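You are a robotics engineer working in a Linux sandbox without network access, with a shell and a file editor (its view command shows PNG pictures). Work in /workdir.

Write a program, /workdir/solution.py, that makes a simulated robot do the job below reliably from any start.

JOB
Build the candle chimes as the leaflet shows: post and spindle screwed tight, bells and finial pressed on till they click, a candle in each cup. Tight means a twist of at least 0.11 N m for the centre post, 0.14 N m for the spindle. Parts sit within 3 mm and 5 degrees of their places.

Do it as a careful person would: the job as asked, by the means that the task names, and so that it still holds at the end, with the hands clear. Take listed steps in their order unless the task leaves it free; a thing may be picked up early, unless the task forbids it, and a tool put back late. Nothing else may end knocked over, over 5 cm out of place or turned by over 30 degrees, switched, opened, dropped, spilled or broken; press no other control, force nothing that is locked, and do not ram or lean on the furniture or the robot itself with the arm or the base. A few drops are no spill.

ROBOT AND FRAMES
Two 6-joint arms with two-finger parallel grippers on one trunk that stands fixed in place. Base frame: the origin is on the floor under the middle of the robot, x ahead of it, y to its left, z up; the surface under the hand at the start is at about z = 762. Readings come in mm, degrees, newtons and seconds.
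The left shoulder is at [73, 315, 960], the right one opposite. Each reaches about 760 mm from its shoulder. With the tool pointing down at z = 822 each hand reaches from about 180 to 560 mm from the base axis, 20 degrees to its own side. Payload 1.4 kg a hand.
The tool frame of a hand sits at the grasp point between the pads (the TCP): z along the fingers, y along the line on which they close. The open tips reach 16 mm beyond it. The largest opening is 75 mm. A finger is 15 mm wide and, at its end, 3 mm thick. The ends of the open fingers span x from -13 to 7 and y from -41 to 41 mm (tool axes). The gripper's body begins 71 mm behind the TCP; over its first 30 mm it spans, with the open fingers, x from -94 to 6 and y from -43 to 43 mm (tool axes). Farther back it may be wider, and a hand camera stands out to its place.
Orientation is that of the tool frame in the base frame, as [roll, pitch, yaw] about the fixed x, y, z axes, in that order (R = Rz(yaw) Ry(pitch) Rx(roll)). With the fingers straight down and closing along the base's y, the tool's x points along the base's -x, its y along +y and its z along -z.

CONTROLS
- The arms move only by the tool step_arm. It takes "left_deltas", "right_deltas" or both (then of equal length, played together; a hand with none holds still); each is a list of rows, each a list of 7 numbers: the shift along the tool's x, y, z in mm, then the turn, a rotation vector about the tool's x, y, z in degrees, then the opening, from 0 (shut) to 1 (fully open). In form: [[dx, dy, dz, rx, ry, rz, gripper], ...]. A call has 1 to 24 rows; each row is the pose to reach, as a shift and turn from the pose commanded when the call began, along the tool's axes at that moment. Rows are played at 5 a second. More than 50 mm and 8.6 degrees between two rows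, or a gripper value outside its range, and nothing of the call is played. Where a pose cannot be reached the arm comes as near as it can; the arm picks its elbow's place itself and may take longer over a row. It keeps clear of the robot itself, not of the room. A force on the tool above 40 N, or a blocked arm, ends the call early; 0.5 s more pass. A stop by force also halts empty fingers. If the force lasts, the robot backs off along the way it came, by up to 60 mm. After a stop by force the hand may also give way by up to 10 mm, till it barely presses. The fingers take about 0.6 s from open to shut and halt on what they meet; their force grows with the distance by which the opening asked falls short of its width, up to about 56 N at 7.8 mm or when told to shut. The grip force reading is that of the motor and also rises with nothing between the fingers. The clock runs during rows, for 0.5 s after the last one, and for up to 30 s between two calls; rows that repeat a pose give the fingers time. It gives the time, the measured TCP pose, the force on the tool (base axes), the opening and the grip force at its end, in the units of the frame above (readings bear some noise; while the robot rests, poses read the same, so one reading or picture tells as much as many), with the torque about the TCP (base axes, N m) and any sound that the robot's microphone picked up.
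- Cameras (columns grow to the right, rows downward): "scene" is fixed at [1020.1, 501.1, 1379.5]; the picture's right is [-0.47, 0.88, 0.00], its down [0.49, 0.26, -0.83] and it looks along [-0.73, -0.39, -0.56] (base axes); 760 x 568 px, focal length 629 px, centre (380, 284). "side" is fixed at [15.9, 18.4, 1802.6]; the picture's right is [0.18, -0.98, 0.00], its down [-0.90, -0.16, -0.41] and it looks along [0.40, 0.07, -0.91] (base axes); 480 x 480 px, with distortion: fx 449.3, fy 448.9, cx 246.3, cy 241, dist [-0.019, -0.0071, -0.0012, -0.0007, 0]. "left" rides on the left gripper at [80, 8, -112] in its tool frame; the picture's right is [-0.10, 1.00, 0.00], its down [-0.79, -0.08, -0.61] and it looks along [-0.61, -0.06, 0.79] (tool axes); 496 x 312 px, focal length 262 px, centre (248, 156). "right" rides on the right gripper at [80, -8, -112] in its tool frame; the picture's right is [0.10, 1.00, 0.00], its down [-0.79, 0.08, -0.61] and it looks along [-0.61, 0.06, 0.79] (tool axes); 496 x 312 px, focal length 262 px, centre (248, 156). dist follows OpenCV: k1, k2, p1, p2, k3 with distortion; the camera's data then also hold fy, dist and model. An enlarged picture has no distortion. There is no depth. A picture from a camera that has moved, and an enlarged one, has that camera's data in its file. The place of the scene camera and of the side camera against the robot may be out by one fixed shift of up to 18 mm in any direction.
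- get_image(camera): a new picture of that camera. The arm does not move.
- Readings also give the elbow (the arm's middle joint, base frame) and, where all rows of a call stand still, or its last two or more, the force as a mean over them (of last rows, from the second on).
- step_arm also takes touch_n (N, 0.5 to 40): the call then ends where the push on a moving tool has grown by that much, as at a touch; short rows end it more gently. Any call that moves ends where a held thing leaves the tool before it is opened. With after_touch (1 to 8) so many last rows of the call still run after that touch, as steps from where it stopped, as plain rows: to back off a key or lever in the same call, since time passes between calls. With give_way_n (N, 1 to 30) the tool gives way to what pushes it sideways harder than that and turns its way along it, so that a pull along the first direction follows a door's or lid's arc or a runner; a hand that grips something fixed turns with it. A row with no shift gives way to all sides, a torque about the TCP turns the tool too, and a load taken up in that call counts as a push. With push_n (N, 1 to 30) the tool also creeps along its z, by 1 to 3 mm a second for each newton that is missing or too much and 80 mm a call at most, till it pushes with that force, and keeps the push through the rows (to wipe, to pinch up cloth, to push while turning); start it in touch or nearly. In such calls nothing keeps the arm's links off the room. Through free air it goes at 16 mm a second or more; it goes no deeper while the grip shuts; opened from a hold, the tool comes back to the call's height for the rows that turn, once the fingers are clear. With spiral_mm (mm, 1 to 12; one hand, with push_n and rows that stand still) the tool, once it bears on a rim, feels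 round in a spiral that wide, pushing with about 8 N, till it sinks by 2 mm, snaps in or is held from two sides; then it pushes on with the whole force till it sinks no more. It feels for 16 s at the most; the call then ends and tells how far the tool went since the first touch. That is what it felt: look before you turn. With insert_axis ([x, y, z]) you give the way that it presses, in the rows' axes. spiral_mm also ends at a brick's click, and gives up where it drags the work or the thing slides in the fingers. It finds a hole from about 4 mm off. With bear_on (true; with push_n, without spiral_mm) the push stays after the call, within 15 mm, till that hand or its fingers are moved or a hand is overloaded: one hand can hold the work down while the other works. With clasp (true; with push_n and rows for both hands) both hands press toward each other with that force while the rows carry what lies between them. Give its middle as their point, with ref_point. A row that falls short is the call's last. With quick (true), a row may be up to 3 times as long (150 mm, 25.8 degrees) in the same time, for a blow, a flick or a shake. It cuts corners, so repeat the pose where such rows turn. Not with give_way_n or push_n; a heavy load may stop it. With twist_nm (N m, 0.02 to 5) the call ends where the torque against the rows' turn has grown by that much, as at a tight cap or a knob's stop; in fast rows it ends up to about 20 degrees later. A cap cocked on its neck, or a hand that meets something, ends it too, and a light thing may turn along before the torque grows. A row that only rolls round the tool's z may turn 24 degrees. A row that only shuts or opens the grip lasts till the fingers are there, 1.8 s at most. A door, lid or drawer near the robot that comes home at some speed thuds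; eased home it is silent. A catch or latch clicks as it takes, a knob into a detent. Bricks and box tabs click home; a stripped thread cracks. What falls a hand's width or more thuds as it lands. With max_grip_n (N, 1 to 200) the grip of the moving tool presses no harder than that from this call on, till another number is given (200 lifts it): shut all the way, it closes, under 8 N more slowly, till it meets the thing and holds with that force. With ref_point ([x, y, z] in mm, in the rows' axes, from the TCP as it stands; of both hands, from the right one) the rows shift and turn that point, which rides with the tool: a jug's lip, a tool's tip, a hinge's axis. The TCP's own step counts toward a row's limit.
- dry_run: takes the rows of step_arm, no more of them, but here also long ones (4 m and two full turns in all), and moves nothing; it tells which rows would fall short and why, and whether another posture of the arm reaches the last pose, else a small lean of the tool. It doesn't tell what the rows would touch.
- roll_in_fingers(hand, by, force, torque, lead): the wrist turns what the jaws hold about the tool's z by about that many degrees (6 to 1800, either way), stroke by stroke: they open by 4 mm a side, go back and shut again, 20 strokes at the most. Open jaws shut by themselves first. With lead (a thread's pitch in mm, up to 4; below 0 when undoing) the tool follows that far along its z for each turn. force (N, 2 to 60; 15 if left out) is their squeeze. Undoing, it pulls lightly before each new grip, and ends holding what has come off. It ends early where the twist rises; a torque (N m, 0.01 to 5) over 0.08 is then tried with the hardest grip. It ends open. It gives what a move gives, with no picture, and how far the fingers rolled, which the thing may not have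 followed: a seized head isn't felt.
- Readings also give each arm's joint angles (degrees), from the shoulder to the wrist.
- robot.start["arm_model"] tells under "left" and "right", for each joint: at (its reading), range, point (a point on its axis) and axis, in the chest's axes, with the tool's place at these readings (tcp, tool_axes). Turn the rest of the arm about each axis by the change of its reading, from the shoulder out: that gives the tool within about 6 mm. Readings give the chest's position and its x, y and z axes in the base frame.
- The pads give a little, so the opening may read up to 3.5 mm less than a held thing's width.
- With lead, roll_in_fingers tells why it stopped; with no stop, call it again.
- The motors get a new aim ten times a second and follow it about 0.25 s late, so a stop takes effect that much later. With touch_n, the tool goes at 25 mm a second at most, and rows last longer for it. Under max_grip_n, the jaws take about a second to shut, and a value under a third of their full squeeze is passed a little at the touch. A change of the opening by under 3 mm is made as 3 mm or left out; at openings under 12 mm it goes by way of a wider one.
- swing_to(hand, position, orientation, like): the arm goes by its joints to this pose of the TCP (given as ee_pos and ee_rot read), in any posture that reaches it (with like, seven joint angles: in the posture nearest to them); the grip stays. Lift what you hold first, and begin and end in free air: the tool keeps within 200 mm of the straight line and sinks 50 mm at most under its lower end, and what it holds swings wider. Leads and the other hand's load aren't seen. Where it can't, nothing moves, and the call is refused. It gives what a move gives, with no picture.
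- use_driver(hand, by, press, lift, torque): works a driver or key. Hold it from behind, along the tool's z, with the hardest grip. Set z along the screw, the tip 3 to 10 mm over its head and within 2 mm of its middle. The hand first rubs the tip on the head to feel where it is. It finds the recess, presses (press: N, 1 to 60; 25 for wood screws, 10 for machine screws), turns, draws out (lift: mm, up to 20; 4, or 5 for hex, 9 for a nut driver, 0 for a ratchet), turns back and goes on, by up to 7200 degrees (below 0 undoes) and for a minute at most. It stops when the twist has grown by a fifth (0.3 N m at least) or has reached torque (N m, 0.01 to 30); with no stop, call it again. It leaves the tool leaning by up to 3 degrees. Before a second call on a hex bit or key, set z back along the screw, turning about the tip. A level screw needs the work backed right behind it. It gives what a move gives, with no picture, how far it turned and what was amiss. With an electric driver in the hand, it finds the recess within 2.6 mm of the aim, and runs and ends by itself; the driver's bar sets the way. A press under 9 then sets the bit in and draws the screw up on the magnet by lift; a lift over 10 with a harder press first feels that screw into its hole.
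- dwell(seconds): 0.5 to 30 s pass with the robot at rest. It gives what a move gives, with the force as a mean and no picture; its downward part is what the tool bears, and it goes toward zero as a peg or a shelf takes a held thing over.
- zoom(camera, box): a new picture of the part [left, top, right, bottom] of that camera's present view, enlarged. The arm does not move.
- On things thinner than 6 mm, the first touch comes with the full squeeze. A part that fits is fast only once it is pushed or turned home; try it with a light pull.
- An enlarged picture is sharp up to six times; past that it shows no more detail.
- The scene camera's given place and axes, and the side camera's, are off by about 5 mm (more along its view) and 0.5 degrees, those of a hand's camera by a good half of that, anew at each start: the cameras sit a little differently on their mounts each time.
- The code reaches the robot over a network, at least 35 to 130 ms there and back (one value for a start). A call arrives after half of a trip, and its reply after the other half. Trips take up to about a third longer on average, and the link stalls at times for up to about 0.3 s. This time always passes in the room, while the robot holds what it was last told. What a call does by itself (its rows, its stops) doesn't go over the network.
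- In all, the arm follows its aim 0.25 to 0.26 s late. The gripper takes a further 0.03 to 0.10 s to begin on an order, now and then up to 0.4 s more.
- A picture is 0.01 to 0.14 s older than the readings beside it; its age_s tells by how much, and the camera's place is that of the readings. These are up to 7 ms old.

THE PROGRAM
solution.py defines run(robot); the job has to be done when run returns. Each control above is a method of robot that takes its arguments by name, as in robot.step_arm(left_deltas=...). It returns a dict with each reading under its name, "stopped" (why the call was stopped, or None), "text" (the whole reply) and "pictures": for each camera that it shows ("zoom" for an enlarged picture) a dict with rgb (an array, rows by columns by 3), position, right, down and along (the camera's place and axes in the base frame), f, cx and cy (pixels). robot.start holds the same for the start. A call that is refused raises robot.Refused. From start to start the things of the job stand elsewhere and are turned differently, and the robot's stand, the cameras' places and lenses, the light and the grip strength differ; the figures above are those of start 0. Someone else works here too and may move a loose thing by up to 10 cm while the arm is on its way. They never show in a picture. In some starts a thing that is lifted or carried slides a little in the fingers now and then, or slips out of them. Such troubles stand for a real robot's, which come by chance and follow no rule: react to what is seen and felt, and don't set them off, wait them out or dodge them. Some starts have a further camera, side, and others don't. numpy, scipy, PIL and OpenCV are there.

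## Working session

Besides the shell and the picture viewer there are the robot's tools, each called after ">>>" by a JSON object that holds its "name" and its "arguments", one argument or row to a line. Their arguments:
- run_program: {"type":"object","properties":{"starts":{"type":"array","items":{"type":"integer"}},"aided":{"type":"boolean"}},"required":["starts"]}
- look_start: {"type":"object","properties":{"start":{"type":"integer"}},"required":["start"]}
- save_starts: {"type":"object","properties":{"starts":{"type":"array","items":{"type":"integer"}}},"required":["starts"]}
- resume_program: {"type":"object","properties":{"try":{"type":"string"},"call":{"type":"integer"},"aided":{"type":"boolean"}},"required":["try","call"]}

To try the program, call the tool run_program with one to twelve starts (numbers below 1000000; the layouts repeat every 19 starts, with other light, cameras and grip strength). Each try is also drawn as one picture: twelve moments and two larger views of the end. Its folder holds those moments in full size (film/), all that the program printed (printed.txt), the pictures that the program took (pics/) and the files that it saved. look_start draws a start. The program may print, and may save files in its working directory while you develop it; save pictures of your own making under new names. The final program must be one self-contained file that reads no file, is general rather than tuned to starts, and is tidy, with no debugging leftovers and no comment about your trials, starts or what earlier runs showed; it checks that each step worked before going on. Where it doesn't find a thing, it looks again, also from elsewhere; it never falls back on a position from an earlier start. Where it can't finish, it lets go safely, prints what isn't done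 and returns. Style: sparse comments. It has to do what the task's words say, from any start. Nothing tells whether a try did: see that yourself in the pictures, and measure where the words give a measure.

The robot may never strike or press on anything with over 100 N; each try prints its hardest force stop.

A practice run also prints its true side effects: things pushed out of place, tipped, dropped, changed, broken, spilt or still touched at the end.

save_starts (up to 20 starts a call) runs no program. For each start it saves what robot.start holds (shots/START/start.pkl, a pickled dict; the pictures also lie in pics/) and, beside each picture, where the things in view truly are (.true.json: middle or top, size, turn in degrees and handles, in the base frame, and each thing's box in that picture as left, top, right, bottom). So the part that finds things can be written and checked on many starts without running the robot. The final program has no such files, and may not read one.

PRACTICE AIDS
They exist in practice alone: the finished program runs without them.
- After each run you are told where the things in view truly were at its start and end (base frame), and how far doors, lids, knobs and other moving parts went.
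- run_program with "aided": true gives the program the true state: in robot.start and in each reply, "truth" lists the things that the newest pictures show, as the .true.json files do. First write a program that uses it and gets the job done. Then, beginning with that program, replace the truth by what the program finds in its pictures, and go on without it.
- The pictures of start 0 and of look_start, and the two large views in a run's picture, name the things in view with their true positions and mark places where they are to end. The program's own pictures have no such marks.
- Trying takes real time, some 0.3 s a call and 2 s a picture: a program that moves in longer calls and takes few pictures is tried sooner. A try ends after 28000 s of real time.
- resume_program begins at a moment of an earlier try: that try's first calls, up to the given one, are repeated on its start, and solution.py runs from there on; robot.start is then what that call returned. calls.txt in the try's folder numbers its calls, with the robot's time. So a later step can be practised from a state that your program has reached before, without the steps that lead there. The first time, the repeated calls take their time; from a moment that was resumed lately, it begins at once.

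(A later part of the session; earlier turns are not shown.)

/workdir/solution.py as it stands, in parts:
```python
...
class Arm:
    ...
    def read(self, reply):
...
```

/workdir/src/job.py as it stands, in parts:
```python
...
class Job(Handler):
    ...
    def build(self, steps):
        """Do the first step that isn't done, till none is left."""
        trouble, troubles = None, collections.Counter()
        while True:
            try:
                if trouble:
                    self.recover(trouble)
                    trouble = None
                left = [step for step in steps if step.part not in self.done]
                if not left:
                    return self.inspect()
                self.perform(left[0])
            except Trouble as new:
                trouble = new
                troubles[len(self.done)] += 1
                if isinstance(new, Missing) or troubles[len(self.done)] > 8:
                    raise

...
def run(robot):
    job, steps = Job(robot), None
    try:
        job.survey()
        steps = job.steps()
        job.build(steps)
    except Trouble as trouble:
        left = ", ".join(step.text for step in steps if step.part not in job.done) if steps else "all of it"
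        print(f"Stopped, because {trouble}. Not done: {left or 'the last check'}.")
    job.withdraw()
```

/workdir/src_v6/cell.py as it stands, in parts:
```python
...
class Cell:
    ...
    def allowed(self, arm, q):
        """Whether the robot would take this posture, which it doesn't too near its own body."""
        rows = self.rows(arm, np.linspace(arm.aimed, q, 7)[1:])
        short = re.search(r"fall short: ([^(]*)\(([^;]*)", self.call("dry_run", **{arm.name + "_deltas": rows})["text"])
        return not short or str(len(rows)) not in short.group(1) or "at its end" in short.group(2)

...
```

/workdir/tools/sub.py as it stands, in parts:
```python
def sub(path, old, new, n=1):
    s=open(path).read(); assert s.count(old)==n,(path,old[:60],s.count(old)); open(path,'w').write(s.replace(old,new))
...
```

```bash
cd /workdir && cat src/handle.py; cat dev.py
```

```text
FINGER_EDGE = np.array([[5.9, 0, 16], [-6.7, 0, 16], [7, 0, -13.4]])

Grip = collections.namedtuple("Grip", "width lowest force leans yaws", defaults=[range(0, 360, 20)])
FLATS = range(0, 360, 45)
HUB_FLATS = [corner + turn for corner in FLATS for turn in (15, 22.5, 30)]
GRIPS = dict(post=Grip(20.5, 69.0, 25, (0, 15, 30, 45), FLATS), candle=Grip(12.4, 58.0, 12, (0, 15, 30, 45, 60)),
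             arm=Grip(18.0, 5.5, 25, (0, -12, 15, 30, 42), HUB_FLATS), bell=Grip(14.0, 16.8, 50, (10, 0, 20, 28, 45)),
             wheel=Grip(16.0, 61.0, 25, (0, 15, 30, 45, 55)), spindle=Grip(21.0, 1.0, 30, (0, -12, 30, 45, 60), FLATS),
             finial=Grip(18.0, 1.5, 50, (12, 20, 25, 30, 36, 45)), peg=Grip(8.6, 5.5, 30, ()))
Option = collections.namedtuple("Option", "score arm grip stops")
LYING_LEANS = (55, 68, 78, 90, 105, -35, -45)
TWISTS = dict(arm=(0, 11, -11, 22, -22))
PEGS = [pose([side * PEG_RADIUS, 0, 0]) for side in (1, -1)]
SLANTS = (0, 18, -18, 36, -36, 54, -54, 70, -70, 86, -86)


class Lost(Trouble):
    def __init__(self, part):
        super().__init__(f"the {part.name} isn't where it was")
        self.part = part


def lying(part):
    return tilt(part.world()) > 70


def handles(part):
    """The kind of grip for the part, and the frames about whose z it is gripped; a fallen arm is taken by a peg."""
    if part.name == "arm" and lying(part):
        return "peg", PEGS
    return part.name, [np.eye(4)]


def grip_of(part):
    return GRIPS[handles(part)[0]]


def grip_on(name, yaw, pitch, beyond=np.inf):
    """The tool's pose in the frame of a part; its fingers reach no farther than beyond past the part's axis."""
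    R = tool_rot(yaw, pitch)
    edge = (FINGER_EDGE - PAD) @ R.T
    back = max(0.0, edge[:, 0].max() - beyond)
    return pose(UP * (GRIPS[name].lowest - edge[:, 2].min()) - R @ PAD - [back, 0, 0], R)


def bed_height(part, point):
    """The height of what a lying part rests on, under this point of its axis."""
    underside = point[2] - grip_of(part).width / 2
    return underside if underside > TABLE + 4 else TABLE


def grips_for(part):
    """Grips in the part's frame, each with how awkward it is."""
    (kind, frames), grip, T = handles(part), grip_of(part), part.world()
    if not lying(part):
        return [(grip_on(kind, yaw, pitch), abs(pitch - grip.leans[0])) for pitch in grip.leans for yaw in grip.yaws]
    down, grips = pose(R=yaw_rot(heading(-T[2, :3]))), []
    for F, pitch in itertools.product(frames, LYING_LEANS):
        middle = apply(T @ F, UP * (grip.lowest + 7))
        beyond = middle[2] - bed_height(part, middle) - 2
        grips.append((F @ down @ grip_on(kind, 0 if pitch > 0 else 180, pitch, beyond), abs(abs(pitch) - 80)))
    return grips


def rough_grips(part):
    """Grips that are only good for moving a part; one that lies may be taken at a slant, the finger passing beside its axis."""
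    if not lying(part):
        return grips_for(part)
    grip, T, grips = grip_of(part), part.world(), []
    middles = [apply(T @ F, UP * (grip.lowest + 7)) for F in handles(part)[1]]
    tips = np.vstack([FINGER_EDGE + [0, side * (grip.width / 2 + 14), 0] for side in (1, -1)])
    for middle, end, slant, pitch, roll in itertools.product(middles, (0, 180), SLANTS, (-30, -15, 0, 15, 30, 42), (-10, 0, 10)):
        yaw = heading(T[:3, 2]) + end + slant
        R = yaw_rot(yaw) @ rot([np.radians(roll), 0, 0]) @ tool_rot(0, pitch)
        aside = level(yaw) * (1 if end else -1) * max(0.0, 10 - 12 * np.tan(np.radians(90 - abs(slant))))
        tool = pose(middle + aside - R @ PAD, R)
        tool = shifted(tool, UP * max(0.0, bed_height(part, middle) + 2 - apply(tool, tips)[:, 2].min()))
        grips.append((inv(T) @ tool, abs(pitch) + 2.5 * abs(slant) + 5 * abs(roll)))
    return grips


def headroom(part, G):
    """How far a grip must be raised for the fingertips to be well over the part."""
    top = apply(part.world(), part.shape.cloud)[:, 2].max()
    return max(45.0, top + 15 - apply(part.world() @ G, FINGER_EDGE)[:, 2].min())


def offset(part, holder, local):
    return inv(holder.world() @ local) @ part.world()


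def slant_of(arm, part):
    """By how much a lying part must turn on the table to be square to the fingers."""
    return wrap(heading(arm.tool()[:3, 1]) + 90 - heading(part.world()[:3, 2]), 180) if lying(part) else 0.0


def width_in_fingers(part, T):
    """How wide the part is between the pads, at this pose in the hand."""
    points = apply(T, part.shape.cloud)
    between = points[np.all(np.abs(points - [PAD[0], 0, 0]) < [9, 25, 13.5], axis=1)]
    return np.ptp(between[:, 1]) if len(between) else 0.0


def best_first(rows):
    return sorted((row for row in rows if row[0] is not None), key=lambda row: -row[0])


class Handler(Finder):
    """Takes parts up and sets them down."""

    def __init__(self, robot):
        super().__init__(robot)
        self.rest, self.haunts, self.doubted = None, collections.defaultdict(list), set()

    def rate(self, arm, T, rise, opening, cloud):
        """How good a pose of the tool is, with the way up from it; None if it is not possible."""
        q, above = arm.solve(T, 5), arm.solve(shifted(T, UP * rise), 4)
        if q is None or above is None or any(max(np.divide(gap(T, bad), (20, 10))) < 1 for bad in arm.refused):
            return None
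        room = min(arm.clearance(p, opening, cloud, floor=-6) for p in (q, above))
        slack = min(map(arm.linkage.slack, (q, above)))
        if room < 0.5:
            return None
        twist = 0.03 * abs(np.degrees(q[5])) + 0.1 * abs(np.degrees(q[4]) - 90)
        return 12 * np.log(min(room, 15)) + 6 * np.log(min(slack, 25)) - twist

    def picks(self, arm, part, grips):
        """Scores and grips by which this hand can take the part, best first; of an upright round one, one for each lean."""
        cloud, best = self.cloud(arm, alone=True), {}
        for k, (G, awkward) in enumerate(grips):
            score = self.rate(arm, part.world() @ G, headroom(part, G), grip_of(part).width + 22, cloud)
            key = k if part.name == "arm" or lying(part) else round(tilt(G))
            if score is not None and score - 0.15 * awkward > best.get(key, [-np.inf])[0]:
                best[key] = (score - 0.15 * awkward, G)
        return best_first(best.values())

    def best_seat(self, arm, part, G, seats, rise):
        """The score and the seat that suit this grip best, or None."""
        cloud = self.cloud(arm, [part], alone=True)
        rated = best_first((self.rate(arm, seat @ G, rise, grip_of(part).width + 10, cloud), seat) for seat in seats)
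        return rated[0] if rated else None

    def takes(self, arm, T, rise):
        """Whether the robot would take this pose and the one above it; a refusal is kept in mind."""
        self.park(self.other(arm))
        if all(self.allowed(arm, arm.solve(shifted(T, UP * height))) for height in (0, rise)):
            return True
        arm.refused.append(T)
        return False

    def choose(self, options, *arguments):
        """The best of the options that the robot would take."""
        for arm in self.arms:
            arm.refused.clear()
        for _ in range(6):
            rows = best_first(options(*arguments))[:5]
            best = next((row for row in rows if all(self.takes(row.arm, *stop) for stop in row.stops)), None)
            if best or not rows:
                return best
        return None

    def grip_options(self, part, seats, rise):
        options = []
        for arm in self.arms:
            for here, G in self.picks(arm, part, grips_for(part))[:16]:
                there = self.best_seat(arm, part, G, seats, rise)
                if there:
                    options.append(Option(here + there[0], arm, G, [(part.world() @ G, headroom(part, G)), (there[1] @ G, rise)]))
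        return options

    def onward(self, part, seats, rise):
        """The scores, hands and grips by which the part is best brought to a seat, wherever it may lie."""
        ways = []
        for arm, (G, awkward) in itertools.product(self.arms, grips_for(part)[::1 if lying(part) else 3]):
            there = self.best_seat(arm, part, G, seats, rise)
            if there:
                ways.append((there[0] - 0.15 * awkward, arm, G))
        return [way for arm in self.arms for way in best_first(way for way in ways if way[1] is arm)[:2]]

    def places(self, part, rest, onward):
        """Scores and poses, rest shifted and turned, in which the part has free table around it and can be taken onward."""
        others = cKDTree(np.vstack([apply(thing.world(), thing.shape.cloud)[:, :2] for thing in self.things if thing is not part]))
        clouds = {arm: self.cloud(arm, [part], alone=True) for arm in self.arms}
        middle = apply(rest, (part.shape.corners.min(0) + part.shape.corners.max(0)) / 2)
        free, places = [], []
        for (x, y), yaw in itertools.product(self.area, range(0, 360, 30)):
            shift = [x, y, middle[2]] - middle
            place = shifted(turned_about(rest, middle, UP * np.radians(yaw)), shift)
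            room = others.query(apply(place, part.shape.cloud[::3])[:, :2], distance_upper_bound=50)[0].min()
            free.append((0.2 * min(room - 50, 0) - 0.02 * np.linalg.norm(shift) if room > 19 else None, place))
        free = best_first(free)
        for ease, place in free[:48] + [free[48 + k] for k in self.random.permutation(len(free[48:]))[:140]]:
            again = [(self.rate(arm, place @ G, 45, grip_of(part).width + 22, clouds[arm]), there) for there, arm, G in onward]
            places.append((max((ease + here + there for here, there in again if here is not None), default=None if onward else ease), place))
        return best_first(places)

    def best_place(self, arm, part, G, places):
        """The first of the places at which this hand can well let go of the part, with its score; or None."""
        cloud, best = self.cloud(arm, [part], alone=True), None
        for score, place in places:
            if best and best[0] > score:
                break
            down = self.rate(arm, place @ G, 45, grip_of(part).width + 18, cloud)
            if down is not None and (best is None or score + min(0.0, down - 36) > best[0]):
                best = (score + min(0.0, down - 36), place)
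        return best

    def moving_options(self, part, places):
        options = []
        for arm in self.arms:
            for here, G in self.picks(arm, part, rough_grips(part))[:5]:
                there = self.best_place(arm, part, G, places)
                if there:
                    options.append(Option(there[0] + 0.7 * (here - 44), arm, G, [(part.world() @ G, headroom(part, G)), (there[1] @ G, 45)]))
        return options

    def check(self, arm, part):
        """Make sure that the part is where it is thought to be, from just over it."""
        support = self.watch(arm, [part], self.things)[0]
        if support is None:
            return self.review(part)
        if part.parent is None and (support < 0.6 or lying(part)):
            before = self.belief.save()
            self.forget(part)
            if self.detect(self.chart(arm.name), part, max(0.58, support + 0.08), True):
                raise Trouble(f"the {part.name} lies otherwise")
            self.belief.restore(before)
            self.things += self.family(part)
        if support < 0.5:
            raise Lost(part)
        return self.review(part)

    def review(self, but=None):
        """See that nothing else that stands loose has been moved."""
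        view = self.shoot(self.fixed[0])
        for thing in self.things:
            loose = thing.parent is None or (thing.name == "candle" and thing.parent is self.base)
            if not loose or thing in (self.leaflet, but, *self.doubted) or self.seen_share(self.fixed[0], thing) < 0.8:
                continue
            if not self.match(view, thing, 0.4) and not any(self.look(camera, [thing])[0] for camera in self.fixed):
                self.doubted.add(thing)
                raise Lost(thing)

    def approach(self, arm, part, G):
        """Bring the open hand down around the part, looking on the way."""
        self.park(self.other(arm))
        self.jaws(arm, grip_of(part).width + 24)
        self.travel(arm, self.over(arm, part.world() @ G, headroom(part, G)))
        self.check(arm, part)
        for height in (16, 2):
            if self.line(arm, shifted(part.world() @ G, UP * height), step=8, touch_n=18):
                raise Trouble(f"the hand met something over the {part.name}")
            if self.look(arm.name, [part], self.things if height > 2 else ())[0] == 0 and not self.second_look([part])[0]:
                raise Lost(part)
        self.settle(arm, part.world() @ G, 1.0, 3)

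    def firm(self, arm, part):
        """Whether the fingers hold the part squarely and where they should."""
        return -4.5 < arm.opening - grip_of(part).width < 3 and abs(slant_of(arm, part)) < 12

    def close(self, arm, part, force):
        self.jaws(arm, 0, rest=3, max_grip_n=force)
        if arm.opening < 2.5:
            self.haunts[part] = []
            raise Lost(part)
        if not -4.5 < arm.opening - grip_of(part).width < 3 + 0.3 * abs(slant_of(arm, part)):
            raise Trouble(f"the fingers missed the {part.name}")

    def grasp(self, arm, part, G):
        self.approach(arm, part, G)
        self.close(arm, part, grip_of(part).force)
        self.rest = part.world()
        self.haunts[part] = [(part.parent, part.T)] if part.parent else []
        self.belief.hand_over(part, arm.hand)
        arm.held, arm.held_at = part, arm.opening
        pad, slant = arm.tool() @ pose(PAD), slant_of(arm, part)
        if abs(slant) > (45 if arm.opening < grip_of(part).width + 1.5 else 8):
            return self.belief.loosen(part, doubt([2, 3, 1], [3, 3, 10]), pad)
        part.T = inv(arm.tool()) @ turned_about(part.world(), pad[:3, 3], UP * np.radians(slant))
        self.belief.loosen(part, doubt([0.8, 3, 0.8], [3, 1.5, 5]), pad)
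        handle = min((part.T @ F for F in handles(part)[1]), key=lambda T: abs(T[1, 3]))
        for z in (0, 20):
            point = apply(handle, apply(inv(handle), PAD) * UP + UP * z)
            M = (at_frame(arm.tool() @ pose(point)) @ self.belief.relative(part, arm.hand))[1:2]
            self.belief.measure(M, -point[1:2], [0.3])

    def lift(self, arm, part, G):
        self.grasp(arm, part, G)
        self.rise(arm, 44)
        if not self.look(arm.name, [part])[0]:
            self.refit(arm)

    def refit(self, arm):
        """Find the held part anew, as it may have slid, swung or turned in the fingers. Tells whether it was found."""
        part, chart, before = arm.held, self.chart(arm.name), self.belief.save()
        pad, hand, guesses = arm.tool() @ pose(PAD), inv(arm.tool()), []
        for start, swing in itertools.product(spun(part.world(), TWISTS.get(part.name, [0])), range(-80, 81, 8)):
            T = turned_about(start, pad[:3, 3], pad[:3, 1] * np.radians(swing))
            part.T = hand @ T
            shifts = np.array([T[:3, 2] * along + np.cross(T[:3, 2], pad[:3, 1]) * across
                               for along in range(-50, 15, 2) for across in (-6, -3, 0, 3, 6)])
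            scores = chart.score(*outline([part], chart.view.eye()), shifts, 1.5)
            ranked = ((scores[k], hand @ shifted(T, shifts[k])) for k in np.argsort(-scores))
            guesses += itertools.islice((guess for guess in ranked if abs(width_in_fingers(part, guess[1]) - arm.opening - 1) < 3), 1)
        best = (0.55, before)
        for _, T in best_first(guesses)[:4]:
            self.belief.restore(before)
            self.belief.put(part, T, doubt([2.5, 1, 2.5], [1.5, 4, 4 if part.name in TWISTS else 1.5]), arm.hand)
            support = self.match(chart.live, part) or 0.0
            if support > best[0] and abs(width_in_fingers(part, part.T) - arm.opening) < 6:
                best = (support, self.belief.save())
        self.belief.restore(best[1])
        return best[1] is not before

    def take(self, part, seats, rise):
        """Get the part into a hand that can bring it to one of the seats, laying it anew first if need be."""
        for arm in self.arms:
            if arm.held is part:
                if self.firm(arm, part) and self.best_seat(arm, part, inv(part.T), seats, rise - 10):
                    return arm
                self.put_aside(arm)
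        direct = self.choose(self.grip_options, part, seats, rise)
        if (direct is None or direct.score < 68) and part.parent is None:
            if self.move(part, self.onward(part, seats, rise), direct.score + 8 if direct else -np.inf):
                direct = self.choose(self.grip_options, part, seats, rise)
        if direct is None:
            raise Trouble(f"no way to take the {part.name}")
        self.lift(direct.arm, part, direct.grip)
        return direct.arm

    def move(self, part, onward, least=-np.inf):
        """Lay the part where it can be taken in one of the onward ways, if that scores at least so much."""
        places = self.places(part, part.world(), onward)
        best = self.choose(self.moving_options, part, places)
        if best is None or best.score < least:
            return False
        self.lift(best.arm, part, best.grip)
        self.put_aside(best.arm, places)
        return True

    def put_aside(self, arm, places=None):
        """Set the held part down on the table as it lay before."""
        part = arm.held
        rest = shifted(self.rest, UP * (TABLE - apply(self.rest, part.shape.corners)[:, 2].min()))
        best = self.best_place(arm, part, inv(part.T), places or self.places(part, rest, []))
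        if best is None:
            raise Trouble(f"no place to set the {part.name} down")
        place = best[1]
        self.travel(arm, shifted(place @ inv(part.T), UP * 45))
        self.look(arm.name, [part])
        self.line(arm, shifted(self.aim(arm, place), UP * 8), step=8, touch_n=18)
        self.sink(arm, Node(np.eye(4)), place)
        self.release(arm, None, doubt([3, 3, 3], [4, 4, 6]))
        if not lying(part):
            self.belief.tie(part, None, place, [np.inf, np.inf, 0.3, 0.3, 0.3, np.inf])
        self.check(arm, part)

    def aim(self, arm, seat):
        """The tool's pose that puts the held part on the seat; one that is round keeps its heading."""
        T = arm.held.world()
        R = seat[:3, :3] if arm.held.name == "arm" else rot(np.cross(T[:3, 2], seat[:3, 2])) @ T[:3, :3]
        return pose(seat[:3, 3], R) @ inv(arm.held.T)

    def sink(self, arm, holder, local):
        """Go down in short steps till the part is seated or something holds it up."""
        def height():
            return arm.held.world()[2, 3] - (holder.world() @ local)[2, 3]

        goal = height()
        while goal > -3.5 and height() - goal < 5.5:
            goal = max(goal - 3.0, -3.5)
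            self.line(arm, shifted(self.aim(arm, holder.world() @ local), UP * goal), step=1.6, rest=0)

    def release(self, arm, holder, cov):
        part, G = arm.held, inv(arm.held.T)
        self.belief.hand_over(part, holder)
        arm.held = None
        self.command(arm, [arm.q + arm.lead / 2])
        self.jaws(arm, grip_of(part).width + 16, rest=3)
        self.belief.loosen(part, cov, pose(part.middle()))
        if self.rise(arm, headroom(part, G)):
            self.back_off(arm)
import pickle as _pk, sys as _sys, types as _ty, os as _os, time as _time, traceback as _tb
np.set_printoptions(suppress=True,linewidth=200,precision=1)
_LOG=open('log.txt','w')
_OPEN=[None]
def say(*a,key=None):
    if key is None or key!=_OPEN[0]: print(file=_LOG); key and print(key,end=' ',file=_LOG)
    _OPEN[0]=key; print(*a,end=' ',file=_LOG,flush=True)
_DUMP=open('calls.pkl','wb'); _N=[0]; _T=[0.]
def _short(a): return ' '.join(('%s=%s'%(k[:6],v) if not k.endswith('deltas') else '%s%d %.1fmm %.1fd g%.0f'%(k[0].upper(),len(v),np.linalg.norm(v[-1][:3]),np.linalg.norm(v[-1][3:6]),75*v[-1][6])) for k,v in a.items() if k not in('box','insert_axis','position','orientation','like') and v is not None)
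_call=Cell.call
def _c(s,name,**a):
    try: r=_call(s,name,**a)
    except Trouble as e: say('  REFUSED',name,e); raise
    _N[0]+=1
    if 'truth' in r: s.truth=r['truth']
    if name not in('zoom','get_image'): _pk.dump((_N[0],name,a,{k:v for k,v in r.items() if k not in('pictures','truth')}),_DUMP); _DUMP.flush()
    if name=='dry_run':
        if 'fall short' in r['text']: say('  #%d dry_run'%_N[0],r['text'][:260].replace('\n',' '))
    elif name not in('zoom','get_image'):
        h=[x for x in s.arms if x.name+'_deltas' in a or a.get('hand')==x.name]
        x=h[0] if h else s.arms[1]; _T[0]=r['time_s']
        std={'stops so far','time_s','stopped','text','pictures','truth','chest position','chest axes'}
        extra={k:v for k,v in r.items() if k not in std and not k.startswith('stopped') and not k.startswith(('left_','right_')) and 'joints allow' not in k}
        say('  #%d t%.0f %s > %.1f %.1f %.1f F%.0f,%.0f,%.0f M%.2f op%.1f sq%.0f %s %s'%(_N[0],r['time_s'],_short(a),*x.tool()[:3,3],*x.force,x.torque[2],x.opening,x.squeeze,(r['stopped'] or '').replace('stopped in ','').replace(' hand)',')')[:90],extra or ''))
    return r
Cell.call=_c
_reg=register
def register(belief,view,body,bodies):
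    before=inv(view.camera.world())@body.world(); t=_reg(belief,view,body,bodies)
    if not hasattr(view,'im'):
        view.im=np.ascontiguousarray(view.rgb[...,::-1]).copy(); view.n=_N[0]; view.k=0
    if t is not None:
        uv=view.pixels(apply(body.world(),t.local))[0]
        for p,k,o in zip(uv,t.agreement(),t.outer):
            c=((0,255,0) if o else (255,255,0)) if k>.4 else ((0,0,255) if o else (255,0,255))
            cv2.circle(view.im,tuple(np.round(p*8).astype(int)),6,c,-1,cv2.LINE_AA,3)
        d=gap(before,inv(view.camera.world())@body.world())
        view.k+=1; cv2.putText(view.im,'%s %.2f s%.1f'%(body.name,t.support(),t.surprise),(2,11*view.k),0,.38,(255,0,0))
        say('%s %.0f%s/%.1f'%(body.name[:4],100*t.support(),'!%.0f'%t.surprise if t.surprise>3 else '',d[0]),key='   @%d %s:'%(view.n,view.camera.name))
    cv2.imwrite('v%04d_%s.jpg'%(view.n,view.camera.name),view.im,[1,88])
    return t
def _wrap(cls,name,before=None,after=None):
    f=getattr(cls,name)
    def g(s,*a,**k):
        if before: before(s,*a,**k)
        t=_time.process_time(); r=f(s,*a,**k)
        if after: after(s,r,_time.process_time()-t,*a,**k)
        return r
    setattr(cls,name,g)
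def _gd(G):
    z=G[:3,2]; return 'lean %.0f toward %.0f'%(180-tilt(G),heading(G[:3,1])-90)
def _off(T): return '%.1f,%.1f,%.1f tilt %.1f yaw %.0f'%(*T[:3,3],tilt(T),heading(T[:3,0]))
_wrap(Chart,'guesses',after=lambda s,r,t,fam,*a: say(' guess %s %s cpu%.1f'%(fam[0].name,'%.2f at %s'%(r[0][0],r[0][1][:3,3]) if r else None,t)))
_wrap(Finder,'confirm',after=lambda s,r,t,ch,p,*a: say(' confirm',p.name,r,p.middle() if r else ''))
_wrap(Finder,'chart',after=lambda s,r,t,c: (say(' chart',c,'@%d'%_N[0]),cv2.imwrite('c%04d_%s.jpg'%(_N[0],c),r.view.rgb[...,::-1],[1,90])))
_wrap(Cell,'route',after=lambda s,r,t,a,g,m: (r is None or len(r)>2 or t>1) and say(' route',a.name,r and len(r),'cpu%.1f'%t))
_wrap(Job,'lean',after=lambda s,r,t,p: say(' LEAN',p.name,'%.1f'%r))
_wrap(Finder,'sweep',before=lambda s,t: say('SWEEP',t))
_wrap(Handler,'choose',after=lambda s,r,t,*o: say(' OPTION cpu%.0f:'%t,r and '%.0f %s %s'%(r[0],r[1].name,[(_gd(T),T[:3,3]) for T,_ in r.stops])))
for _n in('take','grasp','move','put_aside','release','check','approach'): _wrap(Handler,_n,before=lambda s,*a,_n=_n,**k: say('-- %s'%_n,*[x.name for x in a if hasattr(x,'name')]))
for _n in('enter','start_thread','screw','press','stays','tighten','true_up','trace','inspect'): _wrap(Job,_n,before=lambda s,*a,_n=_n,**k: say('-- %s'%_n,*[x.name for x in a if hasattr(x,'name')]))
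_wrap(Handler,'lift',after=lambda s,r,t,a,p,G: say(' in hand',_off(G@p.T)))
_wrap(Handler,'refit',after=lambda s,r,t,a: say(' REFIT',r,a.held.name,'pad in part %s cpu%.1f'%(apply(inv(a.held.T),PAD),t),'lean %.0f'%(180-tilt(inv(a.held.T)))))
_wrap(Job,'hover',after=lambda s,r,t,a,h,l,z: say(' hover',_off(offset(a.held,h,l))))
_wrap(Handler,'sink',after=lambda s,r,t,a,h,l: say(' sunk',_off(offset(a.held,h,l))))
_wrap(Job,'tighten',after=lambda s,r,t,*a: say(' tight',r))
_wrap(Job,'verify',after=lambda s,r,t,a,p,spot,z: say(' VERIFIED',p.name,_off(offset(p,s.holder(p),pose([*spot,z])))))
_wrap(Job,'recover',before=lambda s,e: say('TROUBLE',repr(e),'t%.0f #%d'%(_T[0],_N[0]),' <'.join('%s:%d'%(f.name,f.lineno) for f in _tb.extract_tb(e.__traceback__)[::-1] if f.name!='g')))
_NAMES={'chime base':'base','centre post':'post','bell arm':'arm','vane wheel':'wheel','spindle':'spindle','flame finial':'finial','bell':'bell','chime candle':'candle','candle rack':'rack','leaflet':'leaflet'}
def tell(s,names=None):
    for o in getattr(s,'truth',None) or []:
        n=_NAMES.get(o['name'])
        if n and (names is None or n in names): say('%s %d,%d,%d y%d t%d f%d;'%(n,*o['centre'],o['yaw'],o['tilt'],o['foot_top_z'][0]),key='    TRUE')
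def state(s):
    for p in s.things: say('%s %d,%d,%d y%d t%d;'%(p.name,*p.middle(),heading(p.world()[:3,0]),tilt(p.world())),key='BELIEF')
_mod=_ty.ModuleType('devmod'); _sys.modules['devmod']=_mod
def _register_types():
    for k,v in list(globals().items()):
        if isinstance(v,type) and v.__module__ in(__name__,'builtins','devmod') and v.__qualname__==k and k[0]!='_':
            try: v.__module__='devmod'; setattr(_mod,k,v)
            except TypeError: pass
def checkpoint(s,tag,extra=None):
    _register_types()
    r=s.robot; s.robot=None; fr=s.frames; s.frames={k:copy.copy(v) for k,v in fr.items()}
    for v in s.frames.values(): v.rgb=v.colour=v.tint=None
    _pk.dump((_N[0],s,extra),open('ck_%s.pkl'%tag,'wb')); s.robot=r; s.frames=fr; say('CHECKPOINT',tag,'call',_N[0],'t%.0f cpu%.0f'%(_T[0],_time.process_time()))
def resume(robot,path):
    _register_types()
    _N[0],s,extra=_pk.load(open(path,'rb')); s.robot=robot; s.shapes=make_shapes()
    for b in s.parts: b.shape=s.shapes[b.name]
    s.stand.shape=Shape(20).box(*STAND, DARK, False).box((-40, -40, 858), (40, 40, 1500), DARK, False); vars(s).setdefault('cups',{}); 'area' in vars(s) or setattr(s,'area',list(itertools.product(range(290,520,35),np.arange(*s.span,35)))); [vars(a).setdefault('refused',[]) for a in s.arms]
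    if 'left_ee_pos' in robot.start:
        for a in s.arms: a.read(robot.start)
    return s,extra
RESUME=None; NO_SIDE=lambda st: False; UNTIL=99; HOOK=None; _STEPS=[]; _SEEN=set()
class _Enough(Exception): pass
def _before(s,st):
    k=[x.text for x in _STEPS].index(st.text)
    if k not in _SEEN: _SEEN.add(k); state(s); checkpoint(s,str(k),(k,[x.spot for x in _STEPS]))
    if k>=UNTIL: raise _Enough()
    say('STEP',k,st.text)
_wrap(Job,'perform',before=_before)
def run(robot):
    try:
        if RESUME:
            job,(k0,spots)=resume(robot,RESUME)
        else:
            if NO_SIDE(robot.start): robot.start['pictures'].pop('side',None); say('NO SIDE')
            job=Job(robot); job.survey(); spots=None
        _STEPS[:]=job.steps()
        if spots is not None: _STEPS[:]=[st._replace(spot=c) for st,c in zip(_STEPS,spots)]
        if HOOK: HOOK(job)
        job.build(_STEPS)
        say('DONE'); state(job)
    except _Enough: pass
    except Trouble as e:
        say('STOPPED',repr(e),_tb.format_exc()); print('stopped',e)
    except Exception:
        say('CRASH',_tb.format_exc()); print('crash',_tb.format_exc()[-300:]); return
    job.withdraw(); import resource; say('END t%.0f cpu%.0f MB%d'%(_T[0],_time.process_time(),resource.getrusage(0).ru_maxrss/1024))
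_wrap(Job,'verify',after=lambda s,r,t,a,p,spot,z: tell(s,[p.name]))
_wrap(Job,'recover',after=lambda s,r,t,e: (tell(s),state(s)))
_wrap(Job,'measure_turn',after=lambda s,r,t,p: (say(' ASKEW %.1f'%r),tell(s,['arm','base'])))
_wrap(Finder,'spin_to_fit',after=lambda s,r,t,v,b,*a: say(' spin',b.name,r,'yaw %.1f cpu%.1f'%(heading(b.world()[:3,0]),t)))
```

```bash
cd /workdir && ls runs | tail -12; d=$(ls -d runs/036_*|head -1); grep -n "STEP\|-- screw\|tight" $d/log.txt | head -30; awk '/-- screw/{c++} c==1' $d/log.txt | sed -n 1,75p | cut -c1-170
```

```text
032_start70
032_start71
032_start72
032_start73
032_start78
032_start79
032_start87
032_start94
033_start71
034_start71
035_start71
036_start73
4:STEP 6 spindle screwed tight 
32:STEP 6 spindle screwed tight 
133:-- screw spindle 
305:-- tighten left spindle 
321: tight False 
332:-- tighten left spindle 
341: tight True 
363:STEP 7 bell 1 pressed on 
428:STEP 8 bell 2 pressed on 
518:STEP 9 vane wheel on the spindle 
631:STEP 10 finial pressed on 
-- screw spindle 
-- approach left spindle 
  #626 t749 L1 0.0mm 0.0d g45 > 361.5 85.0 1041.9 F1,-0,-0 M0.00 op45.0 sq0   
  #627 t750 L4 101.7mm 5.4d g45 > 445.6 32.8 1033.3 F-6,4,-5 M0.09 op45.0 sq0   
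-- check left spindle 
   @628 left: spin 89/1.9 arm 86/0.7 
   @629 scene: spin 89/0.0 
   @630 scene: rack 88/0.1 whee 84/0.0 fini 75/0.0 bell 72/0.0 bell 68/0.0 
  #631 t755 L12 80.4mm 2.3d g45 touch_=18 > 447.0 33.3 953.4 F-3,0,-0 M0.06 op45.0 sq0   
   @632 left: fing 71/0.0 fing 73/0.0 spin 73/0.9 whee 66/1.2 arm 78/0.3 
  #633 t756 L3 12.3mm 0.3d g45 touch_=18 > 446.2 33.3 941.5 F-4,3,-2 M-0.01 op45.0 sq0   
   @634 left: fing 71/0.0 fing 74/0.0 spin 70/0.3 spin 74/0.5 
  #635 t758 L2 2.7mm 0.4d g45 > 445.8 33.1 938.5 F1,0,1 M-0.01 op45.0 sq0   
  #636 t758 L2 0.4mm 0.2d g45 > 445.7 32.9 938.5 F-1,1,-0 M-0.02 op45.0 sq0   
  #637 t759 L2 0.4mm 0.1d g45 > 445.9 33.2 938.5 F-1,0,0 M-0.03 op45.0 sq0   
  #638 t762 L9 7.2mm 69.5d g45 > 446.4 27.3 943.1 F3,-3,1 M0.01 op45.0 sq0   
   @639 left: fing 72/0.0 fing 68/0.0 arm 83/2.4 post 80/0.4 spin 69/0.2 spin 73/0.4 base 92/0.4 fini 81/0.2 cand 83/0.1 cand 75/0.0 cand 81/0.2 
  #640 t763 L2 3.3mm 0.4d g45 > 445.1 28.1 935.9 F-1,0,-1 M0.00 op45.0 sq0   
  #641 t764 L2 1.3mm 0.2d g45 > 448.0 27.0 941.2 F5,-5,2 M0.02 op45.0 sq0   
  #642 t765 L2 2.0mm 0.2d g45 > 445.5 27.5 936.9 F2,-1,0 M-0.03 op45.0 sq0   
  #643 t768 L3 0.0mm 0.0d g0 max_gr=25 > 446.3 27.7 937.8 F1,-0,1 M0.03 op20.1 sq26   
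  #644 t769 L4 12.0mm 2.3d g0 > 445.1 26.8 937.2 F3,-2,4 M-0.02 op20.1 sq25   
  #645 t774 L18 18.2mm 136.0d g0 twist_=0.18 > 450.0 35.9 936.7 F-5,2,1 M0.10 op20.1 sq25   
  #646 t775 L4 17.0mm 3.0d g0 > 449.2 33.9 938.1 F1,-0,1 M0.02 op20.1 sq24   
  #647 t776 L2 0.0mm 0.0d g41 > 449.6 34.8 939.7 F-0,0,0 M0.03 op40.9 sq0   
  #648 t781 L18 12.3mm 136.4d g41 > 447.9 27.3 943.1 F-4,4,-2 M-0.03 op40.9 sq0   
   @649 left: fing 76/0.0 fing 70/0.0 arm 81/1.1 post 72/0.6 post 78/0.5 spin 71/0.3 spin 68/0.6 base 91/0.4 fini 85/0.1 cand 82/0.0 cand 78/0.0 cand 86/0.1 
  #650 t782 L2 5.3mm 0.5d g41 touch_=18 > 446.3 27.6 937.6 F2,-2,1 M-0.06 op40.9 sq0   
  #651 t784 L3 0.0mm 0.0d g0 max_gr=25 > 446.5 27.9 935.7 F-2,1,0 M0.00 op20.1 sq22   
  #652 t786 L4 14.0mm 2.4d g0 > 446.2 27.7 934.8 F-1,2,1 M0.00 op20.1 sq22   
  #653 t791 L18 17.1mm 135.8d g0 twist_=0.18 > 450.1 35.2 934.6 F-0,-1,3 M0.09 op20.1 sq21   
  #654 t792 L4 17.7mm 3.1d g0 > 449.3 33.7 935.8 F5,-2,2 M-0.01 op20.1 sq21   
  #655 t793 L2 0.0mm 0.0d g41 > 449.8 33.9 937.0 F-1,1,-0 M-0.03 op40.9 sq0   
  #656 t797 L18 10.6mm 136.0d g41 > 448.8 28.7 943.1 F-6,7,-3 M-0.03 op40.9 sq0   
   @657 left: fing 74/0.0 fing 69/0.0 arm 81/0.8 post 76/0.8 spin 69/0.5 spin 66/0.9 base 92/0.4 fini 80/0.2 cand 83/0.1 cand 79/0.0 cand 87/0.1 
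  #658 t799 L2 4.5mm 0.3d g41 touch_=18 > 445.6 28.7 932.8 F2,-2,0 M-0.01 op40.9 sq0   
  #659 t800 L2 2.9mm 0.5d g41 > 447.7 28.6 936.5 F1,-1,-2 M0.02 op40.9 sq0   
  #660 t801 L2 0.8mm 0.1d g41 > 446.4 26.9 937.5 F0,-0,0 M0.00 op40.9 sq0   
  #661 t803 L3 0.0mm 0.0d g0 max_gr=25 > 445.9 26.6 937.8 F0,0,-1 M-0.01 op20.1 sq21   
  #662 t805 L4 15.3mm 2.7d g0 > 445.3 26.7 936.9 F-2,1,2 M0.02 op20.1 sq22   
  #663 t809 L18 19.6mm 135.8d g0 twist_=0.18 > 449.6 35.4 936.1 F-5,1,0 M0.09 op20.1 sq21   
  #664 t810 L4 17.5mm 3.3d g0 > 449.6 34.2 937.4 F-0,-0,0 M0.01 op20.1 sq21   
  #665 t811 L2 0.0mm 0.0d g41 > 449.3 34.2 937.4 F-1,1,-1 M0.01 op40.9 sq0   
  #666 t816 L18 11.4mm 136.3d g41 > 448.1 27.3 942.7 F-6,6,-2 M-0.04 op40.9 sq0   
   @667 left: fing 74/0.0 fing 68/0.0 arm 81/0.5 post 76/0.7 spin 68/0.5 spin 66/1.0 base 91/0.4 fini 80/0.2 cand 83/0.1 cand 77/0.0 cand 86/0.1 
  #668 t817 L2 5.1mm 0.3d g41 touch_=18 > 445.7 28.3 935.2 F6,-6,2 M-0.07 op40.9 sq0   
  #669 t818 L2 1.4mm 0.4d g41 > 446.2 28.1 935.5 F2,-1,0 M0.00 op40.9 sq0   
  #670 t819 L2 0.8mm 0.2d g41 > 446.1 28.0 935.5 F-0,0,-0 M0.01 op40.9 sq0   
  #671 t821 L3 0.0mm 0.0d g0 max_gr=25 > 446.9 28.0 937.0 F2,-2,2 M-0.01 op20.1 sq21   
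  #672 t822 L4 14.1mm 2.7d g0 > 446.2 27.4 936.2 F-1,1,2 M-0.01 op20.1 sq22   
  #673 t828 L18 17.4mm 135.8d g0 twist_=0.18 > 450.0 34.8 935.8 F-4,1,0 M0.02 op19.8 sq26   
  #674 t829 L4 17.9mm 3.1d g0 > 449.9 34.0 936.7 F-1,-1,1 M0.01 op19.8 sq27   
  #675 t830 L2 0.0mm 0.0d g41 > 450.2 33.3 938.7 F-2,1,-1 M-0.03 op40.9 sq0   
  #676 t834 L18 9.4mm 136.2d g41 > 448.5 28.9 942.6 F-7,6,-3 M-0.09 op40.9 sq0   
   @677 left: fing 77/0.0 fing 67/0.0 arm 81/0.2 post 71/0.7 post 78/0.6 spin 68/0.5 spin 66/0.7 base 90/0.4 fini 75/0.4 cand 82/0.1 cand 76/0.0 cand 86/0.1 
  #678 t836 L2 4.2mm 0.5d g41 touch_=18 > 446.2 27.9 935.0 F0,-1,1 M-0.03 op40.9 sq0   
  #679 t837 L2 1.6mm 0.4d g41 > 447.0 27.5 935.4 F6,-6,2 M-0.03 op40.9 sq0   
  #680 t839 L3 0.0mm 0.0d g0 max_gr=25 > 446.2 27.1 935.4 F0,-1,-1 M0.01 op20.1 sq21   
  #681 t840 L4 16.0mm 2.9d g0 > 445.8 26.5 934.5 F-1,2,2 M-0.04 op20.1 sq21   
  #682 t845 L18 18.9mm 135.8d g0 twist_=0.18 > 450.0 35.2 933.7 F-5,0,0 M0.03 op19.8 sq27   
  #683 t847 L4 17.8mm 3.2d g0 > 449.8 34.1 934.7 F2,-1,-0 M-0.05 op19.8 sq26   
  #684 t848 L2 0.0mm 0.0d g41 > 449.5 34.4 935.5 F-1,-0,-1 M0.00 op40.9 sq0   
  #685 t852 L18 11.5mm 136.2d g41 > 449.0 28.5 941.7 F-7,7,-3 M0.02 op40.9 sq0   
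CANDLE (495.0, 68.0) tilt 0 -> 2 [496.0, 68.0, 822.0] 
   @686 left: fing 75/0.0 fing 66/0.0 arm 82/1.2 post 78/0.2 spin 69/0.4 spin 68/0.6 base 92/0.2 fini 76/0.3 cand 83/0.1 cand 80/0.0 cand 89/0.1 
  #687 t854 L2 4.1mm 0.4d g41 touch_=18 > 445.7 27.8 932.3 F2,-2,2 M-0.05 op40.9 sq0   
  #688 t855 L2 2.3mm 0.4d g41 > 445.8 27.9 932.5 F0,-0,-1 M-0.05 op40.9 sq0   
  #689 t856 L2 1.7mm 0.4d g41 > 446.8 28.2 936.3 F4,-4,0 M-0.02 op40.9 sq0   
  #690 t858 L3 0.0mm 0.0d g0 max_gr=25 > 445.8 26.7 939.9 F3,-4,1 M0.00 op19.8 sq26   
  #691 t859 L4 14.1mm 2.8d g0 > 445.3 26.3 938.9 F2,-1,4 M0.02 op19.8 sq26   
  #692 t864 L18 19.2mm 135.6d g0 twist_=0.18 > 449.6 34.6 937.9 F-6,2,-0 M0.05 op19.8 sq26   
  #693 t866 L4 16.6mm 3.2d g0 > 448.9 32.1 939.1 F-0,0,1 M-0.04 op19.8 sq26   
  #694 t867 L2 0.0mm 0.0d g41 > 449.3 33.7 939.1 F-0,1,-1 M0.00 op40.6 sq0   
  #695 t871 L18 11.0mm 136.7d g41 > 449.1 27.7 940.7 F-5,5,-1 M-0.10 op40.6 sq0   
   @696 left: fing 75/0.0 fing 69/0.0 arm 81/0.7 post 75/0.3 spin 67/0.5 spin 66/0.7 base 92/0.3 fini 80/0.4 cand 83/0.2 cand 80/0.0 cand 90/0.1 
```

```bash
cd /workdir && python3 - <<'P'
exec(open('/workdir/tools/sub.py').read())
sub('src/cell.py','''        """Whether the robot would take this posture, which it doesn't too near its own body."""
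''','''        """Whether the robot would take this posture, which it doesn't too near its own body."""
        if q is None:
            return False
''',1)
sub('src/job.py','''            except Trouble as new:
                trouble = new''','''            except (Trouble, ValueError) as new:
                trouble = new''',1)
sub('src/job.py','''    except Trouble as trouble:
        left =''','''    except (Trouble, ValueError) as trouble:
        left =''',1)
P
cp -r src src_v7; ./mk.sh dev.py exp/cfg.py; wc solution.py
```

```text
  2485  14871 125556 solution.py
```

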